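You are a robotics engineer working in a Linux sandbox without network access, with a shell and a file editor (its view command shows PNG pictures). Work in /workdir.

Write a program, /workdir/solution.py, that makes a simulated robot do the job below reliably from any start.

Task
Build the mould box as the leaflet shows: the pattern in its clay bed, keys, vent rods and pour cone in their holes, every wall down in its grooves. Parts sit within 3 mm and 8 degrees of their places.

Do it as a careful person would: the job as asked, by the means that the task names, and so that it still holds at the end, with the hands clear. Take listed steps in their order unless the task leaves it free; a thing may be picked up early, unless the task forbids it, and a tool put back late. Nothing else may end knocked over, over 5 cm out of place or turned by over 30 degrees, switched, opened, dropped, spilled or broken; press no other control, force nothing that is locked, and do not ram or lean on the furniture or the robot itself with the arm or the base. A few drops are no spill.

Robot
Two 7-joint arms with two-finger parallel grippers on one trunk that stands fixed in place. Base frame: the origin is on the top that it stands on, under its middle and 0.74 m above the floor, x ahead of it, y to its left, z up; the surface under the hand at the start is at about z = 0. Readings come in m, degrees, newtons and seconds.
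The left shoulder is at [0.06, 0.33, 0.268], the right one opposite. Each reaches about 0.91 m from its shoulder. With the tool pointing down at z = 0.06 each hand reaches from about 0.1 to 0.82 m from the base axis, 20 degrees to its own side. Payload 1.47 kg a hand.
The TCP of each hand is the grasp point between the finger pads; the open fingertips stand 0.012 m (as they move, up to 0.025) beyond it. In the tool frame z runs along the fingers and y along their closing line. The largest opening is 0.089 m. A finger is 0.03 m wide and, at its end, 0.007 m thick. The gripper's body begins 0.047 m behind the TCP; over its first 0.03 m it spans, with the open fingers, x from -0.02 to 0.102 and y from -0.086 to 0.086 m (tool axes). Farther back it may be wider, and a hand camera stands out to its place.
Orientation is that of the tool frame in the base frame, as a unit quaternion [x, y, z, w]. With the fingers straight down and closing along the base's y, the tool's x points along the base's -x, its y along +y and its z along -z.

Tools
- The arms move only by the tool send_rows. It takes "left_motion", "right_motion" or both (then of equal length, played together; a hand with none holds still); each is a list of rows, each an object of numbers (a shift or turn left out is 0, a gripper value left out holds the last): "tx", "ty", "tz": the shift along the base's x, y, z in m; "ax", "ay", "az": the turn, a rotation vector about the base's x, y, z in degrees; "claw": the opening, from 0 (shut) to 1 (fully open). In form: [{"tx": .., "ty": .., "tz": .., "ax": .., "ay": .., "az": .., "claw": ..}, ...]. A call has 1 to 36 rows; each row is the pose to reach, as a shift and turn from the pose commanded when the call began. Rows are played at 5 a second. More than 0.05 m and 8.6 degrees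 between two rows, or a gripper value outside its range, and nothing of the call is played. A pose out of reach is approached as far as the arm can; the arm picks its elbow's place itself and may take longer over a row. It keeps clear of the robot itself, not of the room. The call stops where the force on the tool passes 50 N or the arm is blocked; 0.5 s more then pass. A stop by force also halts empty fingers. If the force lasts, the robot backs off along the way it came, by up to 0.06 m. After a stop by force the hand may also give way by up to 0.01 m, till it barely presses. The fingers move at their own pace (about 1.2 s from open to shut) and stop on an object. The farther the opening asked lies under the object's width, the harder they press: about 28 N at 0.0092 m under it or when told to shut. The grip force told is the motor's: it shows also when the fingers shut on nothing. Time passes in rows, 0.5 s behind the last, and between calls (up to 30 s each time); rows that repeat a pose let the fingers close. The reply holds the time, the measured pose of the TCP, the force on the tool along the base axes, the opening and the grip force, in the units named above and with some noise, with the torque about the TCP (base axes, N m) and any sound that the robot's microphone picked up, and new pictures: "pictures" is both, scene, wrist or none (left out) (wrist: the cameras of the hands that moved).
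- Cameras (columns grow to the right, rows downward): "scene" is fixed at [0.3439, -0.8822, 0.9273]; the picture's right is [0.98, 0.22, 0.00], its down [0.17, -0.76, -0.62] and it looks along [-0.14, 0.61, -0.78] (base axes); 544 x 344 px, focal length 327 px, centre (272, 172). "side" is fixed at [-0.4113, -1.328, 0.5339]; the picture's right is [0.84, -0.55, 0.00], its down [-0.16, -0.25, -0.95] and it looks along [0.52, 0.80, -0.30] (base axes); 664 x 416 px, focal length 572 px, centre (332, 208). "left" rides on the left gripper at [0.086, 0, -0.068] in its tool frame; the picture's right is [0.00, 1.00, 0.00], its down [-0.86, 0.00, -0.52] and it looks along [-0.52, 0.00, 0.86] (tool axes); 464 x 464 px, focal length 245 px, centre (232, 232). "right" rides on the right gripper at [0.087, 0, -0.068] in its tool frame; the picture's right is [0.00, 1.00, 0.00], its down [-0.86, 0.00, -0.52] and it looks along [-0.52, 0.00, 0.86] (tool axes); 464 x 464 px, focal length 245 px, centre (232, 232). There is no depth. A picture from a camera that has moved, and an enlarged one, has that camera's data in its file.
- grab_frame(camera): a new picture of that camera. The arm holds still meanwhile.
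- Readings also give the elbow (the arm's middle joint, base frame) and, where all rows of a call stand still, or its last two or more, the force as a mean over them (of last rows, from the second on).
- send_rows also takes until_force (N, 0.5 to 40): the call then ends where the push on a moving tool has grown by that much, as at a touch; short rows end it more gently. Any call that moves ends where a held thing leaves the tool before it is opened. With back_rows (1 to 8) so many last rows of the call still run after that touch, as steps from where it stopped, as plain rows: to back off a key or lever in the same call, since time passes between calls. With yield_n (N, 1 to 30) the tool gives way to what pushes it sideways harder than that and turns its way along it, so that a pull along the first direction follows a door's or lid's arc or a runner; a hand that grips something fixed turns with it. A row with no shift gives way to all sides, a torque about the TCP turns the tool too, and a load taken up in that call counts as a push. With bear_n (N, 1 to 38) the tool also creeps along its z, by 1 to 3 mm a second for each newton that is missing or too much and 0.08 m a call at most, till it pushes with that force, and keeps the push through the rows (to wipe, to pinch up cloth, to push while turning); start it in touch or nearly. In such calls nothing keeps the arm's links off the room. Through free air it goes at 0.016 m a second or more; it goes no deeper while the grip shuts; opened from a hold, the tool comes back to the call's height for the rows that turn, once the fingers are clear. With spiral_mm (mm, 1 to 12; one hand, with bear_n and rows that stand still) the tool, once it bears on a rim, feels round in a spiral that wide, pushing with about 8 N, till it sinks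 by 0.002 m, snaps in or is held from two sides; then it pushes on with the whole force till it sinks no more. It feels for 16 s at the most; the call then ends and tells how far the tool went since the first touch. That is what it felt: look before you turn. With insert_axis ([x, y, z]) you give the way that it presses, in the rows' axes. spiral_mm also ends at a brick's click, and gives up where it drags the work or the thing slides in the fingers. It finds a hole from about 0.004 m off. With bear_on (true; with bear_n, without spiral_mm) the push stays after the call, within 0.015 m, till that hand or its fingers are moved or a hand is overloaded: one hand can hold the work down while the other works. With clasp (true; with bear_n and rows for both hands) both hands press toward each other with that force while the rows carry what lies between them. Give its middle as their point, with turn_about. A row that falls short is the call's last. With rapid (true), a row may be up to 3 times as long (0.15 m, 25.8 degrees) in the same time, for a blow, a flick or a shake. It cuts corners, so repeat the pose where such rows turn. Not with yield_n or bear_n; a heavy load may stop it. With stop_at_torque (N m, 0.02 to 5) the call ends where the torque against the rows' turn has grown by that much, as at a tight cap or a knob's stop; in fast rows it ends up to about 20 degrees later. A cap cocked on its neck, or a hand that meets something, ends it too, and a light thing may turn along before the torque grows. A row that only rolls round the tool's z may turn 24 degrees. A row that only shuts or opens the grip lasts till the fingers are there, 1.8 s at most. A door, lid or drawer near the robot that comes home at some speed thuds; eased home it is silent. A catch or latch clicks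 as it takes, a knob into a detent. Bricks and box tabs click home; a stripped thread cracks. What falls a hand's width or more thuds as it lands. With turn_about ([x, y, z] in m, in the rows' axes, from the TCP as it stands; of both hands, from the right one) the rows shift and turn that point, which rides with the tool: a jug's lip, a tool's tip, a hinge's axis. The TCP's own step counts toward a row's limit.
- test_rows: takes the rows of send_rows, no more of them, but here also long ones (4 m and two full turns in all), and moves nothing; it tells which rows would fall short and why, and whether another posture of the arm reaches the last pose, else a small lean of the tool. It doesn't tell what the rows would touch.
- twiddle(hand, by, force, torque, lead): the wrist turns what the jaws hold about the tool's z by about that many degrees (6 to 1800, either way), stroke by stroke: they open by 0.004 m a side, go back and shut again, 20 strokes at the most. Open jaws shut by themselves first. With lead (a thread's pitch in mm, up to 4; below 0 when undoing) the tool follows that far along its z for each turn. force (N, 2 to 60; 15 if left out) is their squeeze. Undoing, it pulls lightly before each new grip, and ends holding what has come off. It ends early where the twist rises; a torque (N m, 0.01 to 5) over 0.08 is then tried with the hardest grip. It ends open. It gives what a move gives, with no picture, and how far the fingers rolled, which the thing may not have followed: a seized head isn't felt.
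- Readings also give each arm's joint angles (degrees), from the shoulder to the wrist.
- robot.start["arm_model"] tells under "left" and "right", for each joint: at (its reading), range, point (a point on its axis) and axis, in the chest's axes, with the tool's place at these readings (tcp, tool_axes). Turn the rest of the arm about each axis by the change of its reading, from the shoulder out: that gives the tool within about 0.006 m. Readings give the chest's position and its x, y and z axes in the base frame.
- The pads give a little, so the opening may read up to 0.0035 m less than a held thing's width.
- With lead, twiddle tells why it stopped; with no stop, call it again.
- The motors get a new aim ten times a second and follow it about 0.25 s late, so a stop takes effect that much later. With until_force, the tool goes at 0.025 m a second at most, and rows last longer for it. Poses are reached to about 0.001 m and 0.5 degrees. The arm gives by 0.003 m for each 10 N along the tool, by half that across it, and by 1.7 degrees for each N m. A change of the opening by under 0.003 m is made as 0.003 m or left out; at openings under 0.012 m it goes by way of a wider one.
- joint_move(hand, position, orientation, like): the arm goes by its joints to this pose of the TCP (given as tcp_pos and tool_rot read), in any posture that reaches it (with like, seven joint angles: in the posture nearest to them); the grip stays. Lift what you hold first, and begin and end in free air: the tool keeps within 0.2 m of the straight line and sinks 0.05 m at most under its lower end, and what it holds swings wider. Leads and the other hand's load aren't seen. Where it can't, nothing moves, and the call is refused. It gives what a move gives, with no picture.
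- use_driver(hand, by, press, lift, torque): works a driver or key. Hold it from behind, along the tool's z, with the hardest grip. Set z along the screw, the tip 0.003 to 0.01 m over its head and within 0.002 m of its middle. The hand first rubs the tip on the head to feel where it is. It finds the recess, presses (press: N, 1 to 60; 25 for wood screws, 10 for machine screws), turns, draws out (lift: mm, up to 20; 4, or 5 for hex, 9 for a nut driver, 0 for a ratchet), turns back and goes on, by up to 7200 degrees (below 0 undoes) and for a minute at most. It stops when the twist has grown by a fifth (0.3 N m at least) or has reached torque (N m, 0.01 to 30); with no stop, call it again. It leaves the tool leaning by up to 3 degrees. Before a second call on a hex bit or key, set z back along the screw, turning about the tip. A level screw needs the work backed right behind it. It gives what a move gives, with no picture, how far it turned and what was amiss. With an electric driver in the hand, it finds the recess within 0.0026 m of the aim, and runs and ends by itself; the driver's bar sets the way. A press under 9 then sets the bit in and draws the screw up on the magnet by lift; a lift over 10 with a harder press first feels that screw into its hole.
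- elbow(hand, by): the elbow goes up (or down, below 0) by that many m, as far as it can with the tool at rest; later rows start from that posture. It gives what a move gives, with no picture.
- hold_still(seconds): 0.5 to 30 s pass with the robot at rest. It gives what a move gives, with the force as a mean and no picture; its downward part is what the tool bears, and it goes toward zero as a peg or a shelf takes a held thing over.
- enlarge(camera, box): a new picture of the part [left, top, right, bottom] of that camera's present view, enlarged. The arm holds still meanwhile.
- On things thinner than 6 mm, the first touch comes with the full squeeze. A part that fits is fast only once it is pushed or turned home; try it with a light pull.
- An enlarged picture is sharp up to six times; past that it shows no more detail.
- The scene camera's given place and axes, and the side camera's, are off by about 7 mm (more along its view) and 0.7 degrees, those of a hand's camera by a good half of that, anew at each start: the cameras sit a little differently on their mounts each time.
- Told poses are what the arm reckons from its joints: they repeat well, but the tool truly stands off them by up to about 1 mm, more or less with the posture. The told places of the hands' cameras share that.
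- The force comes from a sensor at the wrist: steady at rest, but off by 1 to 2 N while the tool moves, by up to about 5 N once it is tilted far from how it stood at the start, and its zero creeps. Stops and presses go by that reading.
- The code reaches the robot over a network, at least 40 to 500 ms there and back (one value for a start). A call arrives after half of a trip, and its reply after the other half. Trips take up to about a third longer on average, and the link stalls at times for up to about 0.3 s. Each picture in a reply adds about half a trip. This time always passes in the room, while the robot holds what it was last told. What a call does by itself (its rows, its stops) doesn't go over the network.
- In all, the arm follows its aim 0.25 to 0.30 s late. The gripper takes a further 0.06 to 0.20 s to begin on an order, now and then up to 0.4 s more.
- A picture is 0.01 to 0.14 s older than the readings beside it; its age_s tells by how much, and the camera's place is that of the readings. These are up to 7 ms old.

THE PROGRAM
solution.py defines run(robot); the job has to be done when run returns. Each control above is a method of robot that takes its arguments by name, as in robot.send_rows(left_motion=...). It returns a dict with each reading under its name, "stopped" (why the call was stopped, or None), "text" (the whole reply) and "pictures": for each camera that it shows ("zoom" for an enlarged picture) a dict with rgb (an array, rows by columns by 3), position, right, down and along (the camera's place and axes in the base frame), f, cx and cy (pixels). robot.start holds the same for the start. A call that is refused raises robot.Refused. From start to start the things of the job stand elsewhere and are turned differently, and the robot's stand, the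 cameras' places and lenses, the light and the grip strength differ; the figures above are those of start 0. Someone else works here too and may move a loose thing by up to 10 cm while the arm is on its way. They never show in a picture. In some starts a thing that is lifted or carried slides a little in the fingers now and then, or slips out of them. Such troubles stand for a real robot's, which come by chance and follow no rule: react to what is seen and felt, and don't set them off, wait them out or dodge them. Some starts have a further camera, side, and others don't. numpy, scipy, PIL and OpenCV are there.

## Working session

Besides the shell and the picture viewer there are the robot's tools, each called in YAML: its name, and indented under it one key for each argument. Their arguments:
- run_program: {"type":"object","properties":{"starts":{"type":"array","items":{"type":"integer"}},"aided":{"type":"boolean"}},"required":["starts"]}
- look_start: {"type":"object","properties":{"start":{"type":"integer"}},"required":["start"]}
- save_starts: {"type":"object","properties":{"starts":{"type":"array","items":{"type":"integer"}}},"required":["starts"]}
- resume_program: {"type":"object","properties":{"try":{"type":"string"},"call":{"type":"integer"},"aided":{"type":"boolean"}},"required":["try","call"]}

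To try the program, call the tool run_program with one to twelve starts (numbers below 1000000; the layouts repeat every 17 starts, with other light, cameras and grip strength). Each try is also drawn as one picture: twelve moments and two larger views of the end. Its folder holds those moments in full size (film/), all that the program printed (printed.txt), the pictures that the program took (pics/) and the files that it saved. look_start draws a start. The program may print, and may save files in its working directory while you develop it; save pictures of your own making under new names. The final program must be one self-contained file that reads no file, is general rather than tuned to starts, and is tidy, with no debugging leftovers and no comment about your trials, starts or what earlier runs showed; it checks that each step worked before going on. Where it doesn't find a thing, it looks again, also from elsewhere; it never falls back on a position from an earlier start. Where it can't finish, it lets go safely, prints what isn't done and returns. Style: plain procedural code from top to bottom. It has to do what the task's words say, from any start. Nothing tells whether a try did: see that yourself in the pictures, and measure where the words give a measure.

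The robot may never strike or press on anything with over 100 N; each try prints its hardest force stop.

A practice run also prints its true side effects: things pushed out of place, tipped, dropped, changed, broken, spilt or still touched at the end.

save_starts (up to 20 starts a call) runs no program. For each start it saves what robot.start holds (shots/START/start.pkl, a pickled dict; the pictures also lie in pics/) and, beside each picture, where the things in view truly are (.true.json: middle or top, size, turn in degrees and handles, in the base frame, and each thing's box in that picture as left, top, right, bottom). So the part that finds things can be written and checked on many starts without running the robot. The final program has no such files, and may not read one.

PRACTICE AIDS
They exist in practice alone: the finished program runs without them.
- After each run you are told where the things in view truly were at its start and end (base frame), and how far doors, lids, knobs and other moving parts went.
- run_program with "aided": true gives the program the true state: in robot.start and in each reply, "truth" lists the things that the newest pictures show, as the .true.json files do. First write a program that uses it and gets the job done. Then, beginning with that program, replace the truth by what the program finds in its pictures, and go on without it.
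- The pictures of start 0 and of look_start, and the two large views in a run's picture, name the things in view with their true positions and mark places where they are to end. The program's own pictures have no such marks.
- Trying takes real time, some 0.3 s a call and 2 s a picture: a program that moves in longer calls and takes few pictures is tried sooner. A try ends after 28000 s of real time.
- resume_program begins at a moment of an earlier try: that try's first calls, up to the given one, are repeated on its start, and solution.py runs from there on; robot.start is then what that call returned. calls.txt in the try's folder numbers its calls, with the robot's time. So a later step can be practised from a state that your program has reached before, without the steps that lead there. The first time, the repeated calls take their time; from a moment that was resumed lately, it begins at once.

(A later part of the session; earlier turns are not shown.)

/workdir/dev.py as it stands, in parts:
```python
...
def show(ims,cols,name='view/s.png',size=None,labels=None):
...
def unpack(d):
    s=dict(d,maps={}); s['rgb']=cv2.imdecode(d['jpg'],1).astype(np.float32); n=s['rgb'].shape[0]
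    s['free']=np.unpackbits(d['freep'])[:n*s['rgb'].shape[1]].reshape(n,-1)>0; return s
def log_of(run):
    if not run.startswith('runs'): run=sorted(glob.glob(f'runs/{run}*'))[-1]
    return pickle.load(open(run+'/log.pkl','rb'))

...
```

```bash
cd /workdir && ls runs && for s in 0 3; do echo "=== $s"; grep -v settle runs/011_start$s/printed.txt | cut -c1-170; done
```

```text
002_start1
003_start9
004_start9
005_start9
006_start9
007_start0
007_start13
007_start3
008_start13
009_start17
009_start18
009_start20
009_start25
009_start27
009_start29
010_start9
011_start0
011_start2
011_start3
011_start4
011_start5
011_start6
=== 0
calibrated left 1.0 [-5.1  1.5 -1.9] [-0.2   0.12  0.18]
calibrated right 1.0 [2.4 2.3 0.4] [-0.15 -0.07 -0.06]
[44 t82] stations {}
[44 t82] survey 16 cpu 23
[46 t82] plan pattern right cost 2.9 [0.35, -17.5, 0.05, -72.34, -0.41] -> [0.24, 30.24, 0.07, -70.56, 0.0]
[48 t107] check [-1.0, 0.4, -0.4] [-0.4, -1.1, 0.0] q 1.00 0.94 true-est [-0.3, -0.1, -0.0] tilt 90
[51 t112] gripped 0.0405 27.6 [0.1, -0.0, -0.4] [0.2, -0.1, -0.4]
[54 t116] board [0.3, -0.3, 0.0] [0.0, 0.0, -0.0] q 0.97
[55 t116] held [0.4, 0.1, 0.1] [0.0, -0.2, -0.4] q 0.84 true-est [-0.5, -0.6, -0.2] tilt 90
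[60 t122] put False short -0.2 [-0.2, -0.5, 4.1] [-0.1, -0.0, 0.1] [0.4, -0.5, -0.2]
[63 t125] after true-est [-0.3, 0.3, -0.6] tilt 90
[65 t125] plan key right cost 0.5 [0.41, -17.09, 0.04, 2.09, 0.0] -> [0.29, 23.11, 0.08, 26.52, 0.0]
[67 t129] check [-1.7, 0.2, 0.0] [0.0, 0.0, 0.0] q 1.00 0.86 true-est [-0.1, -0.4, 0.5] tilt 0
[70 t134] gripped 0.0147 27.9 [-0.0, 0.2, 0.0] [0.0, 0.1, 0.3]
[73 t139] board [-0.4, -0.4, 0.0] [0.0, 0.0, 0.0] q 0.80
[74 t139] held [0.7, 0.3, 0.2] [-0.0, -0.4, -0.0] q 0.85 true-est [0.3, 0.5, 0.4] tilt 0
[79 t144] put True short -0.4 [-0.3, 0.2, -0.4] [-0.0, 0.1, -0.3] [0.4, -0.8, 1.1]
[82 t146] after true-est [-0.5, 0.8, 0.5] tilt 0
[84 t146] plan key right cost 0.6 [0.23, -61.24, 0.04, 1.24, -0.0] -> [0.23, 15.08, 0.08, 34.56, -0.0]
[86 t152] check [-0.9, 0.7, 0.0] [0.0, 0.0, 0.0] q 1.00 0.89 true-est [-0.8, 0.3, 0.5] tilt 0
[89 t156] gripped 0.0147 28.3 [0.3, 0.1, 0.5] [0.1, -0.2, -0.0]
[92 t163] board [-0.2, 0.3, 0.0] [0.0, 0.0, -0.0] q 0.96
[93 t163] held [0.0, 0.3, 0.1] [-0.0, -0.4, -0.0] q 0.86 true-est [-0.6, -0.2, -0.1] tilt 0
[98 t168] put True short -0.2 [0.1, -0.2, -0.2] [0.0, -0.0, -0.4] [0.8, -0.9, 0.8]
[101 t171] after true-est [-0.6, -0.7, 0.5] tilt 0
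[103 t171] plan key right cost 1.4 [0.43, -38.92, 0.04, -6.08, 0.0] -> [0.27, 38.8, 0.08, 10.83, 0.0]
[105 t175] check [-1.8, 0.3, 0.0] [0.0, 0.0, 0.0] q 1.00 0.88 true-est [0.5, -0.8, 0.5] tilt 0
[108 t180] gripped 0.0147 27.5 [0.7, -0.2, -0.5] [-0.1, -0.3, 0.2]
[111 t186] board [0.7, -0.2, 0.0] [0.0, 0.0, -0.0] q 0.84
[112 t186] held [0.7, 0.3, 0.2] [-0.0, -0.6, -0.0] q 0.88 true-est [-0.4, 0.2, -0.6] tilt 1
[117 t192] put True short -0.0 [0.3, 0.4, -0.0] [-0.2, 0.1, -0.0] [0.2, -0.8, 1.2]
[120 t194] after true-est [0.3, -0.2, 0.5] tilt 0
[122 t194] plan key right cost 4.3 [0.11, -110.5, 0.04, 5.5, -20.0] -> [0.19, 34.09, 0.08, 15.5, -20.0]
[124 t201] check [-0.7, 1.6, 0.0] [0.0, 0.0, 0.0] q 1.00 0.90 true-est [-0.2, 0.4, 0.5] tilt 0
[127 t206] gripped 0.0147 27.8 [-0.7, 0.6, -0.8] [0.1, 0.1, 0.0]
[130 t213] board [0.2, 0.8, 0.0] [0.0, 0.0, 0.1] q 0.84
[131 t213] held [0.0, 0.1, 0.1] [-0.1, -0.2, 0.0] q 0.96 true-est [-0.1, -0.2, 0.6] tilt 0
[136 t218] put False short 0.6 [0.1, -0.2, 1.8] [-0.0, 0.5, 0.1] [0.4, -0.6, 0.3]
[139 t221] after true-est [0.0, -0.9, 0.5] tilt 0
[141 t221] plan rod right cost 0.4 [0.27, -27.89, 0.07, -2.11, -0.0] -> [0.25, 45.82, 0.1, -26.1, -0.0]
[143 t225] check [-1.2, 0.7, 0.0] [0.0, 0.0, 0.0] q 0.78 0.65 true-est [-0.2, -0.1, 0.0] tilt 0
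[146 t230] gripped 0.006 26.7 [-0.0, 0.1, -0.1] [0.1, -0.1, -0.0]
[149 t235] board [0.3, -0.6, 0.0] [0.0, 0.0, -0.1] q 0.83
[150 t235] held [0.1, 0.2, 0.1] [-0.0, -0.1, -0.0] q 0.63 true-est [-0.6, -0.1, -0.1] tilt 0
[155 t240] put True short -0.1 [-0.0, -0.2, -0.1] [0.2, -0.5, -0.2] [1.4, 0.8, 0.3]
[158 t242] after true-est [-1.1, -0.2, 0.0] tilt 0
[160 t242] plan rod right cost 0.6 [0.25, -18.81, 0.07, 3.81, 0.0] -> [0.21, 44.99, 0.1, 34.66, 0.0]
[162 t246] check [-1.1, 1.2, 0.0] [0.0, 0.0, 0.0] q 0.77 0.61 true-est [-0.1, -0.4, 0.0] tilt 0
[165 t251] gripped 0.0055 27.0 [0.3, 0.3, 0.4] [0.1, -0.0, -0.2]
[168 t256] board [-0.3, 0.4, 0.0] [0.0, 0.0, 0.0] q 0.90
[169 t256] held [-0.3, 0.3, 0.0] [-0.2, -0.1, -0.0] q 0.55 true-est [0.0, -0.9, -15.8] tilt 0
[174 t261] put True short 15.7 [0.2, 0.8, 15.7] [-0.3, -0.4, 0.3] [0.5, -0.2, 0.1]
[177 t264] after true-est [-0.5, -0.1, 0.0] tilt 1
[179 t264] plan cone right cost 2.8 [0.14, -56.9, 0.07, -3.1, -20.0] -> [0.29, 13.76, 0.11, 5.94, -20.0]
[181 t270] check [-0.8, 1.0, 0.0] [0.0, 0.0, 0.0] q 0.99 0.95 true-est [-0.6, 0.5, 0.0] tilt 0
[184 t274] gripped 0.0288 28.0 [-0.3, -0.4, 0.4] [0.5, 0.1, 0.2]
[187 t280] board [-0.9, -0.5, 0.0] [0.0, 0.0, -0.0] q 0.86
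[188 t280] held [-0.2, -0.2, -0.4] [0.2, 0.1, -0.1] q 0.74 true-est [-0.0, 0.2, 0.4] tilt 2
[193 t286] put True short -0.4 [0.4, 0.0, -0.4] [-0.2, 0.3, -0.1] [0.5, -0.5, 0.9]
[196 t289] after true-est [-0.8, 0.1, 0.0] tilt 0
[198 t289] plan post right cost 0.3 [0.6, 56.21, 0.09, -27.03, -0.0] -> [0.25, 0.41, 0.1, 49.28, 0.0]
[200 t293] check [0.5, -1.9, -0.0] [0.0, 0.0, -0.7] q 0.77 0.86 true-est [0.2, 0.5, 0.0] tilt 0
   notches [0.08 0.04 0.66 2.49]
[202 t293] plan post right cost 0.1 [0.6, 56.06, 0.09, -27.54, 0.0] -> [0.29, 51.4, 0.1, -1.71, -0.0]
[204 t294] check [0.7, 0.2, 0.0] [0.0, 0.0, 0.1] q 0.89 0.86 true-est [-0.4, 0.4, 0.0] tilt 0
   notches [0.65 2.66 0.08 0.05]
[207 t299] gripped 0.026 28.0 [-0.5, -0.8, -0.3] [0.1, 0.0, -0.1]
[210 t304] board [0.7, 0.7, 0.0] [0.0, 0.0, -0.4] q 0.71
[211 t304] held [-0.3, -0.1, 0.0] [0.2, -0.1, -0.0] q 0.69 true-est [-0.6, 0.1, 0.1] tilt 1
[216 t309] put True short -0.2 [-0.0, 0.4, -0.2] [-0.3, -0.1, 0.2] [0.3, -0.6, 0.7]
[219 t312] after true-est [-0.6, -0.7, -0.4] tilt 0
[221 t312] plan post right cost 0.3 [0.52, 51.41, 0.09, -40.87, 0.0] -> [0.25, 0.51, 0.1, 48.8, 0.0]
[223 t315] check [1.3, -1.5, 0.0] [0.0, 0.0, -2.1] q 0.89 0.83 true-est [-0.3, -0.0, 0.0] tilt 0
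   notches [2.47 2.64 0.04 0.08]
[226 t320] gripped 0.026 27.9 [-0.2, -0.8, -0.4] [-0.0, 0.0, -0.0]
[229 t325] board [-0.4, -0.4, 0.0] [0.0, 0.0, 0.1] q 0.89
[230 t325] held [-1.2, 0.3, 0.1] [0.3, -0.2, 0.0] q 0.64 true-est [-1.3, -0.5, -0.0] tilt 1
[235 t331] put True short -0.6 [0.6, 0.1, -0.6] [0.2, -0.1, 0.1] [0.5, 0.1, 0.8]
[238 t333] after true-est [-0.3, -0.9, -0.4] tilt 0
[240 t333] plan post right cost 1.3 [0.62, 49.47, 0.09, -47.77, -0.0] -> [0.35, 16.11, 0.1, 123.34, -0.0]
[242 t338] check [-0.7, -0.9, 0.0] [0.0, 0.0, -0.7] q 0.80 0.83 true-est [0.8, 0.1, 0.0] tilt 0
   notches [0.07 2.48 0.57 0.05]
[244 t338] plan post right cost 0.3 [0.62, 49.46, 0.09, -48.43, -0.0] -> [0.35, 16.11, 0.1, 33.34, 0.0]
[246 t339] check [0.5, 0.0, 0.0] [0.0, 0.0, -0.2] q 0.84 0.82 true-est [0.2, 0.0, -0.0] tilt 0
   notches [2.49 0.57 0.06 0.08]
[249 t344] gripped 0.026 27.8 [1.2, 0.2, -0.6] [-0.1, -0.2, -0.2]
[252 t349] board [0.2, -0.3, 0.0] [0.0, 0.0, 0.1] q 0.42
[253 t349] held [-0.5, 0.1, 0.2] [0.3, -0.5, 0.0] q 0.74 true-est [-1.5, -1.0, -0.4] tilt 1
[258 t354] put True short -0.1 [0.4, 0.5, -0.1] [0.0, -0.0, 0.1] [0.6, -0.3, 1.0]
[261 t357] after true-est [-1.2, -0.1, -0.4] tilt 0
[263 t357] plan post right cost 3.2 [0.67, 62.62, 0.09, 54.75, 0.0] -> [0.17, 52.58, 0.1, -2.99, 0.0]
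[265 t362] check [0.7, -0.0, -0.0] [0.0, 0.0, -3.7] q 0.90 0.88 true-est [0.8, -0.6, 0.0] tilt 0
   notches [0.05 2.1  1.81 0.04]
   test left 36 [0.54, -78.84, 0.1, -51.57, 20.0] (row 31: the arm would meet the other arm; short by 0.009 m and 2.0 degrees; no clear post
[271 t371] plan post right cost 3.5 [0.67, 62.57, 0.09, 51.06, -0.0] -> [0.17, 52.58, 0.1, -92.99, -0.0]
[274 t380] check [0.8, 0.2, 0.0] [0.0, 0.0, -0.0] q 0.91 0.86 true-est [0.0, -0.8, 0.0] tilt 0
   notches [2.1  1.91 0.07 0.1 ]
[277 t385] gripped 0.026 27.8 [0.4, -0.3, -0.8] [-0.0, 0.0, -0.3]
[280 t393] board [-0.2, 0.8, 0.0] [0.0, 0.0, 0.0] q 0.84
[281 t393] held [-1.2, 0.2, 0.2] [0.1, -0.3, -0.0] q 0.69 true-est [-1.0, 0.4, -0.4] tilt 0
[286 t398] put False short 16.3 [0.1, -0.1, 16.3] [-0.2, -0.3, 0.1] [0.5, -0.4, -0.3]
[289 t400] after true-est [-0.3, -0.1, -0.4] tilt 0
[291 t400] plan short wall right cost 0.6 [0.42, 82.95, 0.08, -15.27, -0.0] -> [0.23, 51.91, 0.1, -2.3, 0.0]
[293 t406] check [1.9, 0.8, 0.0] [0.0, 0.0, -0.4] q 0.99 0.91 true-est [-0.1, 0.1, 0.0] tilt 0
[296 t410] gripped 0.006 27.6 [1.0, 0.3, 0.2] [-0.1, -0.3, 0.0]
[299 t415] board [0.2, 0.2, 0.0] [0.0, 0.0, 0.0] q 0.80
[300 t415] held [-0.2, -0.0, 0.0] [-0.0, 0.4, 0.1] q 0.77 true-est [-0.0, -1.0, 0.1] tilt 0
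[305 t423] put True short 0.2 [0.1, 0.2, 0.2] [-0.1, -0.1, 0.1] [0.8, 0.0, 1.0]
[308 t426] after true-est [0.4, -0.4, 0.0] tilt 0
[310 t426] plan short wall right cost 2.4 [0.44, 77.26, 0.08, -9.59, 0.0] -> [0.32, 12.68, 0.1, 36.96, 0.0]
[312 t430] check [1.9, -0.4, 0.0] [0.0, 0.0, -0.4] q 0.98 0.89 true-est [-0.1, -0.1, 0.0] tilt 0
[315 t435] gripped 0.006 27.2 [0.3, 0.5, -0.1] [0.1, -0.1, -0.1]
[318 t440] board [-0.4, -0.7, 0.0] [0.0, 0.0, -0.0] q 0.79
[319 t440] held [-0.2, -0.0, 0.1] [-0.0, 0.3, 0.2] q 0.87 true-est [0.0, -0.6, 0.3] tilt 1
[324 t448] put True short -0.1 [0.5, 0.4, -0.1] [0.2, 0.1, 0.3] [0.6, -0.1, 0.6]
[327 t451] after true-est [0.4, -0.2, 0.0] tilt 0
[329 t451] plan long wall right cost 0.3 [0.41, 72.38, 0.08, -4.85, 0.0] -> [0.3, 32.13, 0.1, -72.51, -0.0]
[331 t455] check [0.8, -0.6, 0.0] [0.0, 0.0, -0.2] q 0.98 0.94 true-est [-0.5, -0.5, 0.0] tilt 0
[334 t460] gripped 0.006 27.3 [-0.0, -0.4, -0.1] [-0.2, -0.3, -0.2]
   !! 336 send_rows stopped in row 6 (right hand): the held thing left the tool; the commanded pose is now the measured one []
the right arm did not get where it should (stopped in row 6 (right hand): the held thing left the tool; the commanded pose is now the measured one)
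[336 t463] trouble {}
[338 t463] plan long wall right cost 0.2 [0.4, 67.01, 0.08, 0.5, 0.0] -> [0.3, 32.13, 0.1, -72.51, -0.0]
[340 t465] check [0.7, -0.3, 0.0] [0.0, 0.0, -0.2] q 0.99 0.97 true-est [-24.2, 40.1, 0.0] tilt 0
[343 t469] gripped 0.006 27.4 [0.7, -0.3, 0.4] [0.0, 0.2, -0.3]
[346 t475] board [0.1, 0.4, 0.0] [0.0, 0.0, 0.2] q 0.79
[347 t475] held [-0.7, 0.3, 0.3] [0.0, -0.9, -0.2] q 0.80 true-est [-122.8, 251.0, -112.0] tilt 0
[352 t483] put True short 3.8 [0.3, 0.7, 3.8] [-0.1, -0.4, -0.3] [0.1, -0.4, 0.9]
[355 t486] after true-est [-122.6, 249.3, -18.0] tilt 0
calls 356 t 490.3 cpu 28
=== 3
calibrated left 1.0 [-3.5  3.2  5.3] [-0.02  0.07  0.22]
calibrated right 0.99 [-0.  -1.6  5.3] [ 0.33 -0.13 -0.12]
[44 t75] stations {}
[44 t75] survey 16 cpu 24
[46 t75] plan pattern right cost 3.2 [0.38, -6.76, 0.05, 99.77, 0.31] -> [0.32, 30.9, 0.07, 60.89, -0.0]
[48 t104] check [-1.1, 0.7, 0.6] [-0.4, 1.2, -0.1] q 0.91 0.92 true-est [0.9, 0.4, -0.0] tilt 90
[51 t109] gripped 0.0405 25.9 [-0.0, 0.7, -0.4] [-0.2, -0.0, -0.2]
[54 t114] board [-0.6, 0.3, 0.0] [0.0, 0.0, 0.0] q 0.86
[55 t114] held [0.1, -0.7, -0.1] [-0.0, 0.2, -0.6] q 0.62 true-est [0.8, -0.2, 0.2] tilt 90
[60 t118] put False short 0.3 [-0.2, -0.1, 4.6] [-0.0, -0.2, -0.1] [0.2, 0.2, -0.3]
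[63 t121] after true-est [1.1, 0.4, -0.6] tilt 90
[65 t121] plan key right cost 1.0 [0.46, 22.64, 0.04, 67.36, 0.0] -> [0.33, 20.28, 0.08, -18.47, -0.0]
[67 t124] check [0.7, -0.1, 0.0] [0.0, 0.0, 0.0] q 0.97 0.85 true-est [1.0, -0.0, 0.5] tilt 0
[70 t129] gripped 0.0147 26.7 [-0.4, 0.2, -0.4] [-0.0, -0.2, -0.2]
[73 t134] board [1.1, 0.4, 0.0] [0.0, 0.0, -0.2] q 0.84
[74 t134] held [0.1, -0.5, 0.1] [-0.1, -0.4, 0.0] q 0.90 true-est [0.1, 0.4, 0.6] tilt 2
[79 t139] put True short -0.3 [0.4, 0.1, -0.3] [-0.2, -0.2, -0.0] [0.2, -0.3, 0.9]
[82 t142] after true-est [0.9, -0.0, 0.5] tilt 0
[84 t142] plan key right cost 3.7 [0.15, 14.39, 0.04, -29.39, -20.0] -> [0.27, 25.31, 0.08, -23.67, -20.0]
[86 t145] check [2.1, 7.2, 0.0] [0.0, 0.0, 0.0] q 1.00 0.84 true-est [4.0, 12.7, -1.5] tilt 80
[88 t145] plan key right cost 3.7 [0.15, 16.87, 0.04, -31.87, -20.0] -> [0.27, 25.31, 0.08, -23.67, -20.0]
[90 t146] check [0.0, 0.0, 0.0] [0.0, 0.0, 0.0] q 0.00 0.00 true-est [14.0, 51.7, 0.5] tilt 180
the key is not where it was
[90 t146] trouble {}
[92 t146] plan key right cost 0.5 [0.42, -27.54, 0.04, -2.46, -0.0] -> [0.27, 25.2, 0.08, -23.56, -0.0]
[94 t151] check [-0.7, 1.7, 0.0] [0.0, 0.0, 0.0] q 0.96 0.84 true-est [-0.4, -0.8, 0.5] tilt 0
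[97 t155] gripped 0.0147 27.3 [-0.9, 0.1, 0.3] [-0.1, 0.0, 0.1]
[100 t160] board [-0.2, 0.2, 0.0] [0.0, 0.0, 0.2] q 0.91
[101 t160] held [0.9, -0.6, 0.4] [-0.0, -0.5, 0.0] q 0.90 true-est [0.7, 0.5, -0.0] tilt 1
[106 t165] put True short 9.3 [0.3, 0.2, 9.3] [0.2, 0.2, -0.0] [0.2, 0.0, 0.4]
[109 t167] after true-est [-0.0, -1.0, 0.5] tilt 0
   test right 17 [0.1, -44.06, 0.04, -0.94, -20.0] (row 15: the arm would meet the robot's body; short by 0.014 m and 0.0 degrees; another po
   test right 17 [0.1, -44.43, 0.04, 29.43, -20.0] (row 14: the arm would meet the robot's body; short by 0.01 m and 0.0 degrees; no clear po
   test right 19 [0.1, -43.7, 0.04, -31.3, -20.0] (row 16: the arm would meet the robot's body; short by 0.009 m and 0.0 degrees; no clear p
   test right 17 [0.11, -43.46, 0.04, 13.46, -35.0] (row 14: the arm would meet the robot's body; short by 0.005 m and 0.0 degrees; no clear p
[115 t167] plan key right cost 6.0 [0.11, -44.76, 0.04, -15.24, -35.0] -> [0.31, 38.93, 0.08, -37.1, -35.0]
[117 t172] check [0.3, 1.6, 0.0] [0.0, 0.0, 0.0] q 1.00 0.90 true-est [-0.6, -0.7, 0.5] tilt 0
the right arm did not get where it should (it fell short)
[118 t173] trouble {}
[120 t173] plan rod right cost 0.3 [0.29, -6.08, 0.07, 6.08, 0.0] -> [0.34, 41.84, 0.1, -10.01, 0.0]
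[122 t177] check [-0.4, 1.0, 0.3] [0.0, 0.0, 0.0] q 0.78 0.59 true-est [0.1, -0.6, 0.0] tilt 0
[125 t182] gripped 0.006 26.4 [0.3, -0.3, -1.1] [-0.0, -0.2, 0.2]
[128 t187] board [-0.4, -0.5, 0.0] [0.0, 0.0, 0.0] q 0.90
[129 t187] held [0.1, -0.5, 0.1] [0.1, -0.1, -0.0] q 0.65 true-est [0.4, 0.5, 0.0] tilt 0
[134 t192] put True short -0.1 [0.8, 0.4, -0.1] [-0.2, -0.1, 0.1] [1.3, 0.4, 0.5]
[137 t195] after true-est [0.1, -0.1, 0.0] tilt 0
[139 t195] plan rod right cost 0.5 [0.3, -14.81, 0.07, -0.19, 0.0] -> [0.37, 38.27, 0.1, -66.43, -0.0]
[141 t199] check [0.3, 1.5, 0.0] [0.0, 0.0, 0.0] q 0.78 0.59 true-est [-0.3, -0.8, 0.0] tilt 0
[144 t203] gripped 0.0057 26.2 [0.5, -0.2, -0.4] [0.3, 0.2, -0.1]
[147 t208] board [0.7, 0.1, 0.0] [0.0, 0.0, -0.1] q 0.83
[148 t208] held [-0.1, -0.5, 0.0] [0.1, -0.1, -0.0] q 0.70 true-est [-0.0, 0.0, 0.4] tilt 0
[153 t213] put True short -0.1 [0.9, 0.4, -0.1] [0.1, 0.0, 0.0] [0.1, 0.4, 0.8]
[156 t216] after true-est [0.3, 0.7, 0.0] tilt 0
[158 t216] plan cone right cost 0.0 [0.45, -3.94, 0.07, 3.94, 0.0] -> [0.29, 16.14, 0.11, 0.61, 0.0]
[160 t219] check [-1.1, 1.1, 0.0] [0.0, 0.0, 0.0] q 0.92 0.89 true-est [0.6, -0.9, 0.0] tilt 0
[163 t224] gripped 0.0288 27.3 [0.3, -0.2, 0.4] [-0.0, 0.0, -0.2]
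   !! 165 send_rows stopped in row 1 (right hand): the held thing left the tool; the commanded pose is now the measured one []
the right arm did not get where it should (stopped in row 1 (right hand): the held thing left the tool; the commanded pose is now the measured one)
[165 t226] trouble {}
[167 t226] plan post right cost 0.1 [0.51, 26.57, 0.09, 4.03, -0.0] -> [0.22, 13.64, 0.1, -11.89, 0.0]
[169 t229] check [-0.5, -0.2, 0.0] [0.0, 0.0, 0.6] q 0.90 0.83 true-est [1.2, -0.0, 0.0] tilt 0
   notches [2.19 0.05 0.1  2.6 ]
[171 t229] plan post right cost 0.2 [0.51, 26.58, 0.09, 4.59, 0.0] -> [0.33, 50.03, 0.1, -48.28, 0.0]
[173 t230] check [-0.6, -0.4, 0.0] [0.0, 0.0, -0.3] q 0.72 0.82 true-est [1.8, 0.3, 0.0] tilt 0
   notches [2.21 2.08 0.04 0.16]
[176 t234] gripped 0.0261 26.6 [-0.3, 0.3, -0.4] [-0.1, -0.0, 0.2]
[179 t239] board [-0.3, -0.0, 0.0] [0.0, 0.0, 0.0] q 1.00
[180 t239] held [0.7, -0.3, -0.0] [-0.3, 0.9, -0.0] q 0.58 true-est [1.5, -0.8, -1.0] tilt 1
[185 t244] put True short 0.6 [-0.5, 0.1, 0.6] [0.0, -0.2, -0.1] [-0.2, 0.4, 0.7]
[188 t246] after true-est [0.4, -0.7, -0.4] tilt 0
[191 t252] plan post left cost 1.0 [0.41, -14.38, 0.09, 101.64, -0.0] -> [0.52, -50.25, 0.1, -37.97, 0.0]
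[193 t256] check [0.7, 0.3, 0.0] [0.0, 0.0, -2.1] q 0.93 0.88 true-est [-0.1, -0.3, 0.0] tilt 0
   notches [0.05 0.03 2.06 0.82]
[195 t256] plan post left cost 0.2 [0.42, -14.32, 0.09, 9.44, -0.0] -> [0.52, -50.25, 0.1, 52.03, -0.0]
[197 t260] check [-0.6, 0.0, 0.0] [0.0, 0.0, -1.1] q 0.86 0.84 true-est [0.5, -0.3, 0.0] tilt 0
   notches [0.57 2.47 0.06 0.02]
[200 t264] gripped 0.0261 26.5 [0.3, 0.0, -0.4] [0.1, 0.1, 0.1]
[203 t269] board [-0.1, -0.7, 0.0] [0.0, 0.0, 0.1] q 0.54
[204 t269] held [-0.1, -0.4, 0.0] [-0.1, 0.1, -0.1] q 0.67 true-est [0.3, 0.7, -0.3] tilt 0
[209 t274] put True short 1.9 [0.2, -0.3, 1.9] [-0.1, -0.1, -0.3] [-0.1, 0.1, 0.7]
[212 t276] after true-est [-0.2, 1.0, -0.4] tilt 0
[215 t283] plan post right cost 0.5 [0.55, 33.47, 0.09, -21.42, 0.0] -> [0.22, 13.42, 0.1, -11.5, 0.0]
[217 t289] check [-1.1, 0.1, 0.0] [0.0, 0.0, -1.1] q 0.89 0.84 true-est [1.3, -0.1, 0.0] tilt 0
   notches [0.03 2.31 0.63 0.03]
[219 t289] plan post right cost 0.1 [0.55, 33.55, 0.09, -22.59, 0.0] -> [0.35, 9.33, 0.1, -7.41, -0.0]
[221 t290] check [-0.2, -0.1, 0.0] [0.0, 0.0, 0.1] q 0.81 0.83 true-est [1.5, -0.1, 0.0] tilt 0
   notches [2.34 0.62 0.04 0.04]
[224 t295] gripped 0.0261 27.1 [0.5, -0.1, 0.1] [-0.2, 0.1, 0.0]
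[227 t299] board [-0.1, 0.7, 0.0] [0.0, 0.0, -0.3] q 0.45
[228 t299] held [0.6, -0.5, -0.0] [-0.5, 0.2, -0.1] q 0.71 true-est [1.0, -0.2, -0.2] tilt 1
[233 t305] put True short -0.3 [-0.1, 0.6, -0.3] [-0.3, -0.1, 0.0] [-0.3, 0.7, 0.9]
[236 t307] after true-est [0.8, -0.4, -0.4] tilt 0
[238 t307] plan post right cost 0.4 [0.22, 72.19, 0.09, -75.57, 0.0] -> [0.22, 13.72, 0.1, -12.14, 0.0]
[240 t311] check [0.0, 0.7, -0.0] [0.0, 0.0, 0.5] q 0.74 0.71 true-est [0.3, -0.2, 0.0] tilt 0
   notches [0.04 2.45 0.69 0.09]
[242 t311] plan post right cost 0.2 [0.22, 72.24, 0.09, 14.93, 0.0] -> [0.22, 13.72, 0.1, -12.14, 0.0]
[244 t315] check [0.1, 0.4, 0.0] [0.0, 0.0, 0.7] q 0.78 0.87 true-est [0.2, -0.6, 0.0] tilt 0
   notches [2.19 1.79 0.03 0.13]
[247 t319] gripped 0.0261 27.3 [0.5, -0.3, -0.5] [-0.2, 0.1, -0.2]
[250 t325] board [0.3, 0.2, 0.0] [0.0, 0.0, 0.3] q 0.71
[251 t325] held [-0.3, -0.3, -0.1] [-0.3, -0.6, -0.0] q 0.60 true-est [-0.6, -0.1, -0.4] tilt 0
[256 t330] put True short 0.1 [0.3, 0.7, 0.1] [-0.1, 0.0, 0.1] [0.4, 0.0, 1.1]
[259 t332] after true-est [-1.1, 0.1, -0.4] tilt 0
[261 t332] plan short wall right cost 0.1 [0.47, 71.82, 0.08, -6.45, 0.0] -> [0.29, 11.1, 0.1, -9.21, -0.0]
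[263 t336] check [-1.1, -0.2, -0.0] [0.0, 0.0, -0.1] q 1.00 0.94 true-est [0.5, 0.7, 0.0] tilt 0
[266 t341] gripped 0.006 25.9 [0.2, 0.2, -0.4] [-0.0, -0.0, 0.1]
[269 t346] board [-0.1, -0.4, 0.0] [0.0, 0.0, 0.1] q 0.68
[270 t346] held [0.3, -0.9, 0.1] [-0.2, 0.8, -0.1] q 0.76 true-est [1.1, 0.5, 0.0] tilt 0
[275 t353] put True short 5.7 [0.3, 0.6, 5.7] [-0.2, -0.2, -0.1] [0.0, 0.5, 0.7]
[278 t356] after true-est [0.9, 0.5, 0.0] tilt 0
[280 t356] plan short wall right cost 0.3 [0.46, 67.28, 0.08, -2.0, 0.0] -> [0.37, 42.95, 0.1, -41.0, 0.0]
[282 t360] check [-0.1, -0.6, 0.0] [0.0, 0.0, -0.0] q 0.97 0.94 true-est [0.9, 0.6, 0.0] tilt 0
[285 t364] gripped 0.006 26.6 [0.8, 0.6, -0.2] [-0.2, 0.0, -0.2]
[288 t368] board [0.0, 0.3, 0.0] [0.0, 0.0, 0.0] q 0.71
[289 t368] held [0.2, -0.9, 0.1] [-0.2, 0.8, -0.1] q 0.79 true-est [0.5, -0.2, -0.1] tilt 0
[294 t376] put True short 0.1 [-0.1, 0.2, 0.1] [0.1, -0.1, -0.0] [0.0, 0.2, 1.1]
[297 t378] after true-est [0.7, 0.3, 0.0] tilt 0
[299 t378] plan long wall right cost 0.2 [0.47, 57.85, 0.08, 6.9, -0.0] -> [0.26, 35.4, 0.1, 56.56, 0.0]
[301 t382] check [-0.9, -0.1, 0.0] [0.0, 0.0, 0.6] q 1.00 0.95 true-est [-34.0, 16.1, 0.0] tilt 0
[304 t386] gripped 0.006 26.7 [-0.2, 0.2, -0.2] [-0.3, -0.2, -0.1]
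[307 t390] board [0.0, -0.1, 0.0] [0.0, 0.0, 0.1] q 0.86
[308 t390] held [0.4, -1.0, -0.3] [-0.2, 0.3, -0.1] q 0.84 true-est [-1.8, 259.6, -112.5] tilt 0
[313 t398] put True short -0.2 [0.4, 0.2, -0.2] [0.1, 0.1, -0.1] [-0.2, 0.4, 0.3]
[316 t400] after true-est [-1.8, 259.6, -18.0] tilt 0
[318 t400] plan long wall right cost 0.2 [0.46, 62.58, 0.08, 2.84, 0.0] -> [0.37, 24.86, 0.1, 67.22, -0.0]
[320 t403] check [-1.2, 0.1, 0.0] [0.0, 0.0, -0.1] q 1.00 0.95 true-est [0.3, -0.4, 0.0] tilt 0
[323 t408] gripped 0.006 26.1 [0.2, -0.2, 0.3] [-0.2, 0.1, 0.2]
[326 t413] board [-0.2, -0.4, 0.0] [0.0, 0.0, -0.1] q 0.73
[327 t413] held [-0.2, -0.9, -0.2] [-0.2, 0.4, -0.1] q 0.85 true-est [0.6, 0.7, 0.3] tilt 1
[332 t420] put True short -0.2 [-0.2, -0.1, -0.2] [-0.0, 0.0, -0.0] [0.0, 0.4, 0.7]
[335 t423] after true-est [-0.5, 0.5, 0.0] tilt 0
calls 336 t 427.1 cpu 31
```

```bash
cd /workdir && for s in 2 4 5 6; do echo "=== $s"; grep -v -e settle -e notches runs/011_start$s/printed.txt | grep -B4 -A1 -e '!!' -e '^the ' -e '^no way' | cut -c1-190; grep -e ' put ' runs/011_start$s/printed.txt | awk '{printf "%s/%s ", $4,$6}'; echo; grep ' held ' runs/011_start$s/printed.txt | sed 's/.*true-est//' | tr '\n' ' '; echo; done
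```

```text
=== 2
[256 t398] plan post right cost 3.8 [0.39, 85.64, 0.09, -40.21, -20.0] -> [0.29, 23.76, 0.1, -117.45, -20.0]
[258 t400] check [-0.3, -0.1, 0.0] [0.0, 0.0, -0.0] q 0.81 0.78 true-est [1.0, 0.1, 0.0] tilt 0
[261 t406] gripped 0.0258 27.9 [0.3, 0.1, -0.6] [0.2, 0.2, 0.1]
[264 t413] board [0.5, -0.1, 0.0] [0.0, 0.0, -0.0] q 0.32
the board is not where it was
[264 t413] trouble {}
--
[281 t442] put True short -0.2 [0.9, -1.0, -0.2] [0.2, -0.0, -0.5] [0.7, 0.6, 0.9]
[284 t444] after true-est [0.6, 0.4, -0.4] tilt 0
[288 t455] plan short wall right cost 1.0 [0.49, 73.05, 0.08, -4.46, -0.0] -> [0.21, 70.87, 0.1, 15.4, -0.0]
[291 t465] check [0.0, 0.0, 0.0] [0.0, 0.0, 0.0] q 0.00 0.02 true-est [1.4, 6.8, 6.0] tilt 8
the short wall is not where it was
[291 t465] trouble {}
[293 t465] plan short wall right cost 0.5 [0.49, 68.66, 0.08, -0.12, 0.0] -> [0.21, 70.87, 0.1, 15.4, -0.0]
[295 t467] check [0.0, 0.0, 0.0] [0.0, 0.0, 0.0] q 0.00 0.01 true-est [1.2, 6.2, 6.0] tilt 8
the short wall is not where it was
[295 t467] trouble {}
[297 t467] plan long wall right cost 0.2 [0.5, 59.96, 0.08, 8.5, 0.0] -> [0.3, 55.62, 0.1, -59.35, -0.0]
[299 t470] check [0.1, 2.0, 0.0] [0.0, 0.0, 0.0] q 0.20 0.37 true-est [-35.0, 12.5, 0.0] tilt 0
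the long wall is not where it was
[299 t470] trouble {}
[301 t470] plan long wall right cost 0.2 [0.49, 64.23, 0.08, 4.3, 0.0] -> [0.3, 55.62, 0.1, -59.35, -0.0]
[303 t474] check [0.1, 1.2, -0.0] [0.0, 0.0, 0.6] q 0.17 0.31 true-est [-0.3, 0.2, 0.0] tilt 0
the long wall is not where it was
[303 t474] trouble {}
False/-0.0 True/0.0 True/-0.4 True/-0.3 True/0.0 True/0.2 True/0.2 True/0.2 True/-1.2 True/-0.3 True/-0.2 
 [0.7, 0.0, -0.5] tilt 90  [0.5, 0.5, -1.1] tilt 1  [0.2, 0.7, 0.1] tilt 1  [0.1, 0.2, 0.3] tilt 0  [-0.5, -0.6, 0.0] tilt 1  [-0.3, 0.5, 0.1] tilt 0  [-0.5, -0.4, -0.4] tilt 0  [0.7, 0.0, -0.4] tilt 0  [0.2, 0.7, 0.9] tilt 0  [0.5, -0.4, -0.0] tilt 1  [-0.1, 0.4, -0.2] tilt 0 
=== 4
[188 t265] after true-est [-0.2, -0.4, 0.0] tilt 0
[190 t265] plan cone right cost 0.0 [0.29, -42.52, 0.07, -2.48, 0.0] -> [0.3, 28.01, 0.11, 2.01, -0.0]
[192 t270] check [-0.6, -0.7, 0.0] [0.0, 0.0, 0.0] q 0.97 0.91 true-est [0.5, 0.4, 0.0] tilt 0
[195 t275] gripped 0.0288 27.8 [0.5, 0.1, -0.2] [0.3, -0.1, -0.2]
   !! 197 send_rows stopped in row 4 (right hand): the held thing left the tool; the commanded pose is now the measured one []
the right arm did not get where it should (stopped in row 4 (right hand): the held thing left the tool; the commanded pose is now the measured one)
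[197 t277] trouble {}
False/-0.2 True/0.2 True/-0.2 False/-0.1 True/-0.3 True/0.1 True/-0.1 True/10.3 True/2.8 True/-0.4 True/-0.3 True/0.0 True/-0.3 True/-0.3 True/0.0 
 [0.1, 0.1, -0.8] tilt 90  [1.0, 0.0, -0.2] tilt 0  [1.2, -0.6, -0.2] tilt 1  [0.6, 0.1, -0.2] tilt 0  [0.5, -0.5, -0.4] tilt 2  [0.7, 0.1, -0.9] tilt 0  [0.1, -0.5, -0.1] tilt 0    !! 197 send_rows stopped in row 4 (right hand): the held thing left the tool; the commanded pose is now the measured one [] the right arm did not get where it should (stopped in row 4 (right hand): the held thing left the tool; the commanded pose is now the measured one)  [2.4, -0.3, 0.7] tilt 0  [0.1, -0.3, -3.4] tilt 1  [1.3, 0.3, 0.2] tilt 1  [-1.0, 0.3, 0.1] tilt 1  [0.2, -0.1, -0.5] tilt 0  [0.8, 0.4, -0.1] tilt 0  [68.4, 329.2, -112.1] tilt 0  [0.3, 0.3, -0.1] tilt 0 
=== 5
[250 t345] board [-0.1, 1.3, 0.0] [0.0, 0.0, 0.2] q 0.85
[251 t345] held [-0.2, 0.1, -0.0] [0.3, -0.6, 0.0] q 0.56 true-est [-1.0, -0.1, 0.4] tilt 1
[256 t350] put True short -0.2 [0.7, -0.5, -0.2] [0.1, 0.2, -0.1] [-0.2, 0.4, 0.6]
[259 t353] after true-est [-0.1, 0.7, -0.4] tilt 0
no way to grip the post
[259 t353] trouble {}
False/0.7 True/-0.1 True/-0.4 True/-0.3 True/-0.3 True/-0.2 True/-0.1 True/-0.2 True/14.0 True/10.9 True/-0.2 True/5.0 True/-0.0 True/-0.3 True/-0.0 
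 [0.0, 0.3, -0.7] tilt 90  [-0.8, -0.6, 0.4] tilt 0  [0.6, -0.3, -0.3] tilt 2  [-0.5, -0.6, -0.2] tilt 0  [-0.5, -0.7, 0.0] tilt 1  [-0.1, 0.1, 0.0] tilt 0  [0.5, 0.1, -0.6] tilt 0  [-0.4, -0.2, 0.0] tilt 1  [-0.2, -0.5, -2.3] tilt 1  [0.1, -0.1, 1.0] tilt 0  [-1.0, -0.1, 0.4] tilt 1  [-0.3, -0.2, -4.2] tilt 0  [-0.6, 0.0, 0.2] tilt 0  [26.6, 267.8, -111.6] tilt 0  [0.1, -0.2, 0.6] tilt 0 
=== 6
[155 t232] put True short -0.1 [0.7, 0.4, -0.1] [0.2, -0.3, -0.2] [2.2, -1.0, 0.2]
[158 t235] after true-est [-0.9, 0.3, 0.0] tilt 0
[160 t235] plan rod right cost 0.6 [0.25, 20.1, 0.07, -5.1, 0.0] -> [0.47, 49.86, 0.1, 88.95, 0.0]
[162 t239] check [0.0, 0.0, 0.0] [0.0, 0.0, 0.0] q 0.00 0.00 true-est [-6.8, -46.4, 0.0] tilt 0
the rod is not where it was
[162 t239] trouble {}
--
[207 t297] check [0.2, 0.7, 0.0] [0.0, 0.0, 2.5] q 0.80 0.82 true-est [1.0, -0.1, 0.0] tilt 0
[210 t302] gripped 0.0259 27.7 [0.2, -0.5, 0.1] [0.1, -0.0, 0.0]
[213 t307] board [0.2, -0.5, 0.0] [0.0, 0.0, 0.1] q 0.75
[214 t307] held [0.5, -0.1, 0.9] [-0.0, -0.5, -0.0] q 0.86 true-est [-0.5, -0.4, -0.1] tilt 1
the left arm did not get where it should (it fell short)
[215 t308] trouble {}
False/-0.0 True/-0.3 True/-0.1 True/-0.1 False/-0.2 True/-0.1 True/1.2 True/11.4 True/-0.5 True/-0.1 True/-0.3 True/6.4 True/0.1 
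 [0.1, 0.0, -0.5] tilt 90  [0.0, 0.4, -0.3] tilt 1  [-0.2, 0.7, 0.5] tilt 3  [0.1, 0.4, 0.7] tilt 0  [-0.1, 0.8, 0.5] tilt 2  [-0.0, 0.2, -0.5] tilt 1  [0.6, 0.2, -0.8] tilt 0  [-0.2, -0.1, -0.3] tilt 1  [-0.5, -0.4, -0.1] tilt 1  [-0.3, 0.2, 0.2] tilt 0  [1.5, -0.7, -0.4] tilt 0  [0.2, 0.1, -0.1] tilt 0  [-44.8, 269.3, -112.5] tilt 0  [-0.0, -0.4, -0.5] tilt 0 
```

```bash
cd /workdir && python3 -c "
from dev import *
L=log_of('011_start3')
E=[l for l in L if l['tag']=='check' and l['n'] in (86,90,117)]
show([unpack(l['shot'])['rgb']*1.3 for l in E],3,size=464,labels=[l['n'] for l in E])
for l in L:
    if l['n'] in (44,82,86,90,94,335) : print(l['n'],[(t['centre'],t['tilt']) for t in l['truth'] if t['name']=='mould key'])
"; sed -n 80,92p runs/011_start3/calls.txt | cut -c1-200; ls runs/011_start3
```

```text
44 [([0.203, -0.293, 0.015], 0), ([0.484, -0.154, 0.015], 0), ([0.133, -0.4, 0.015], 0), ([0.431, -0.523, 0.015], 0)]
44 [([0.203, -0.293, 0.015], 0), ([0.484, -0.154, 0.015], 0), ([0.133, -0.4, 0.015], 0), ([0.431, -0.523, 0.015], 0)]
82 [([0.203, -0.293, 0.015], 0), ([0.375, -0.214, 0.055], 0), ([0.133, -0.4, 0.015], 0), ([0.431, -0.523, 0.015], 0)]
86 [([0.209, -0.274, 0.013], 80), ([0.375, -0.214, 0.055], 0), ([0.133, -0.4, 0.015], 0), ([0.431, -0.523, 0.015], 0)]
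90 [([0.219, -0.235, 0.015], 180), ([0.375, -0.214, 0.055], 0), ([0.133, -0.4, 0.015], 0), ([0.431, -0.523, 0.015], 0)]
90 [([0.219, -0.235, 0.015], 180), ([0.375, -0.214, 0.055], 0), ([0.133, -0.4, 0.015], 0), ([0.431, -0.523, 0.015], 0)]
94 [([0.219, -0.235, 0.015], 180), ([0.375, -0.214, 0.055], 0), ([0.133, -0.4, 0.015], 0), ([0.431, -0.523, 0.015], 0)]
335 [([0.219, -0.235, 0.015], 180), ([0.375, -0.214, 0.055], 0), ([0.133, -0.4, 0.015], 0), ([0.302, -0.217, 0.055], 0)]
80 140.7 s send_rows
81 141.6 s send_rows
82 141.7 s grab_frame
83 142.1 s test_rows
84 142.2 s test_rows
85 144.9 s send_rows
86 145.0 s grab_frame
87 145.5 s test_rows
88 145.6 s test_rows
89 146.3 s send_rows
90 146.4 s grab_frame
91 146.8 s test_rows
92 146.8 s test_rows
calls.txt
film
film.png
log.pkl
pics
printed.txt
solution.py
```

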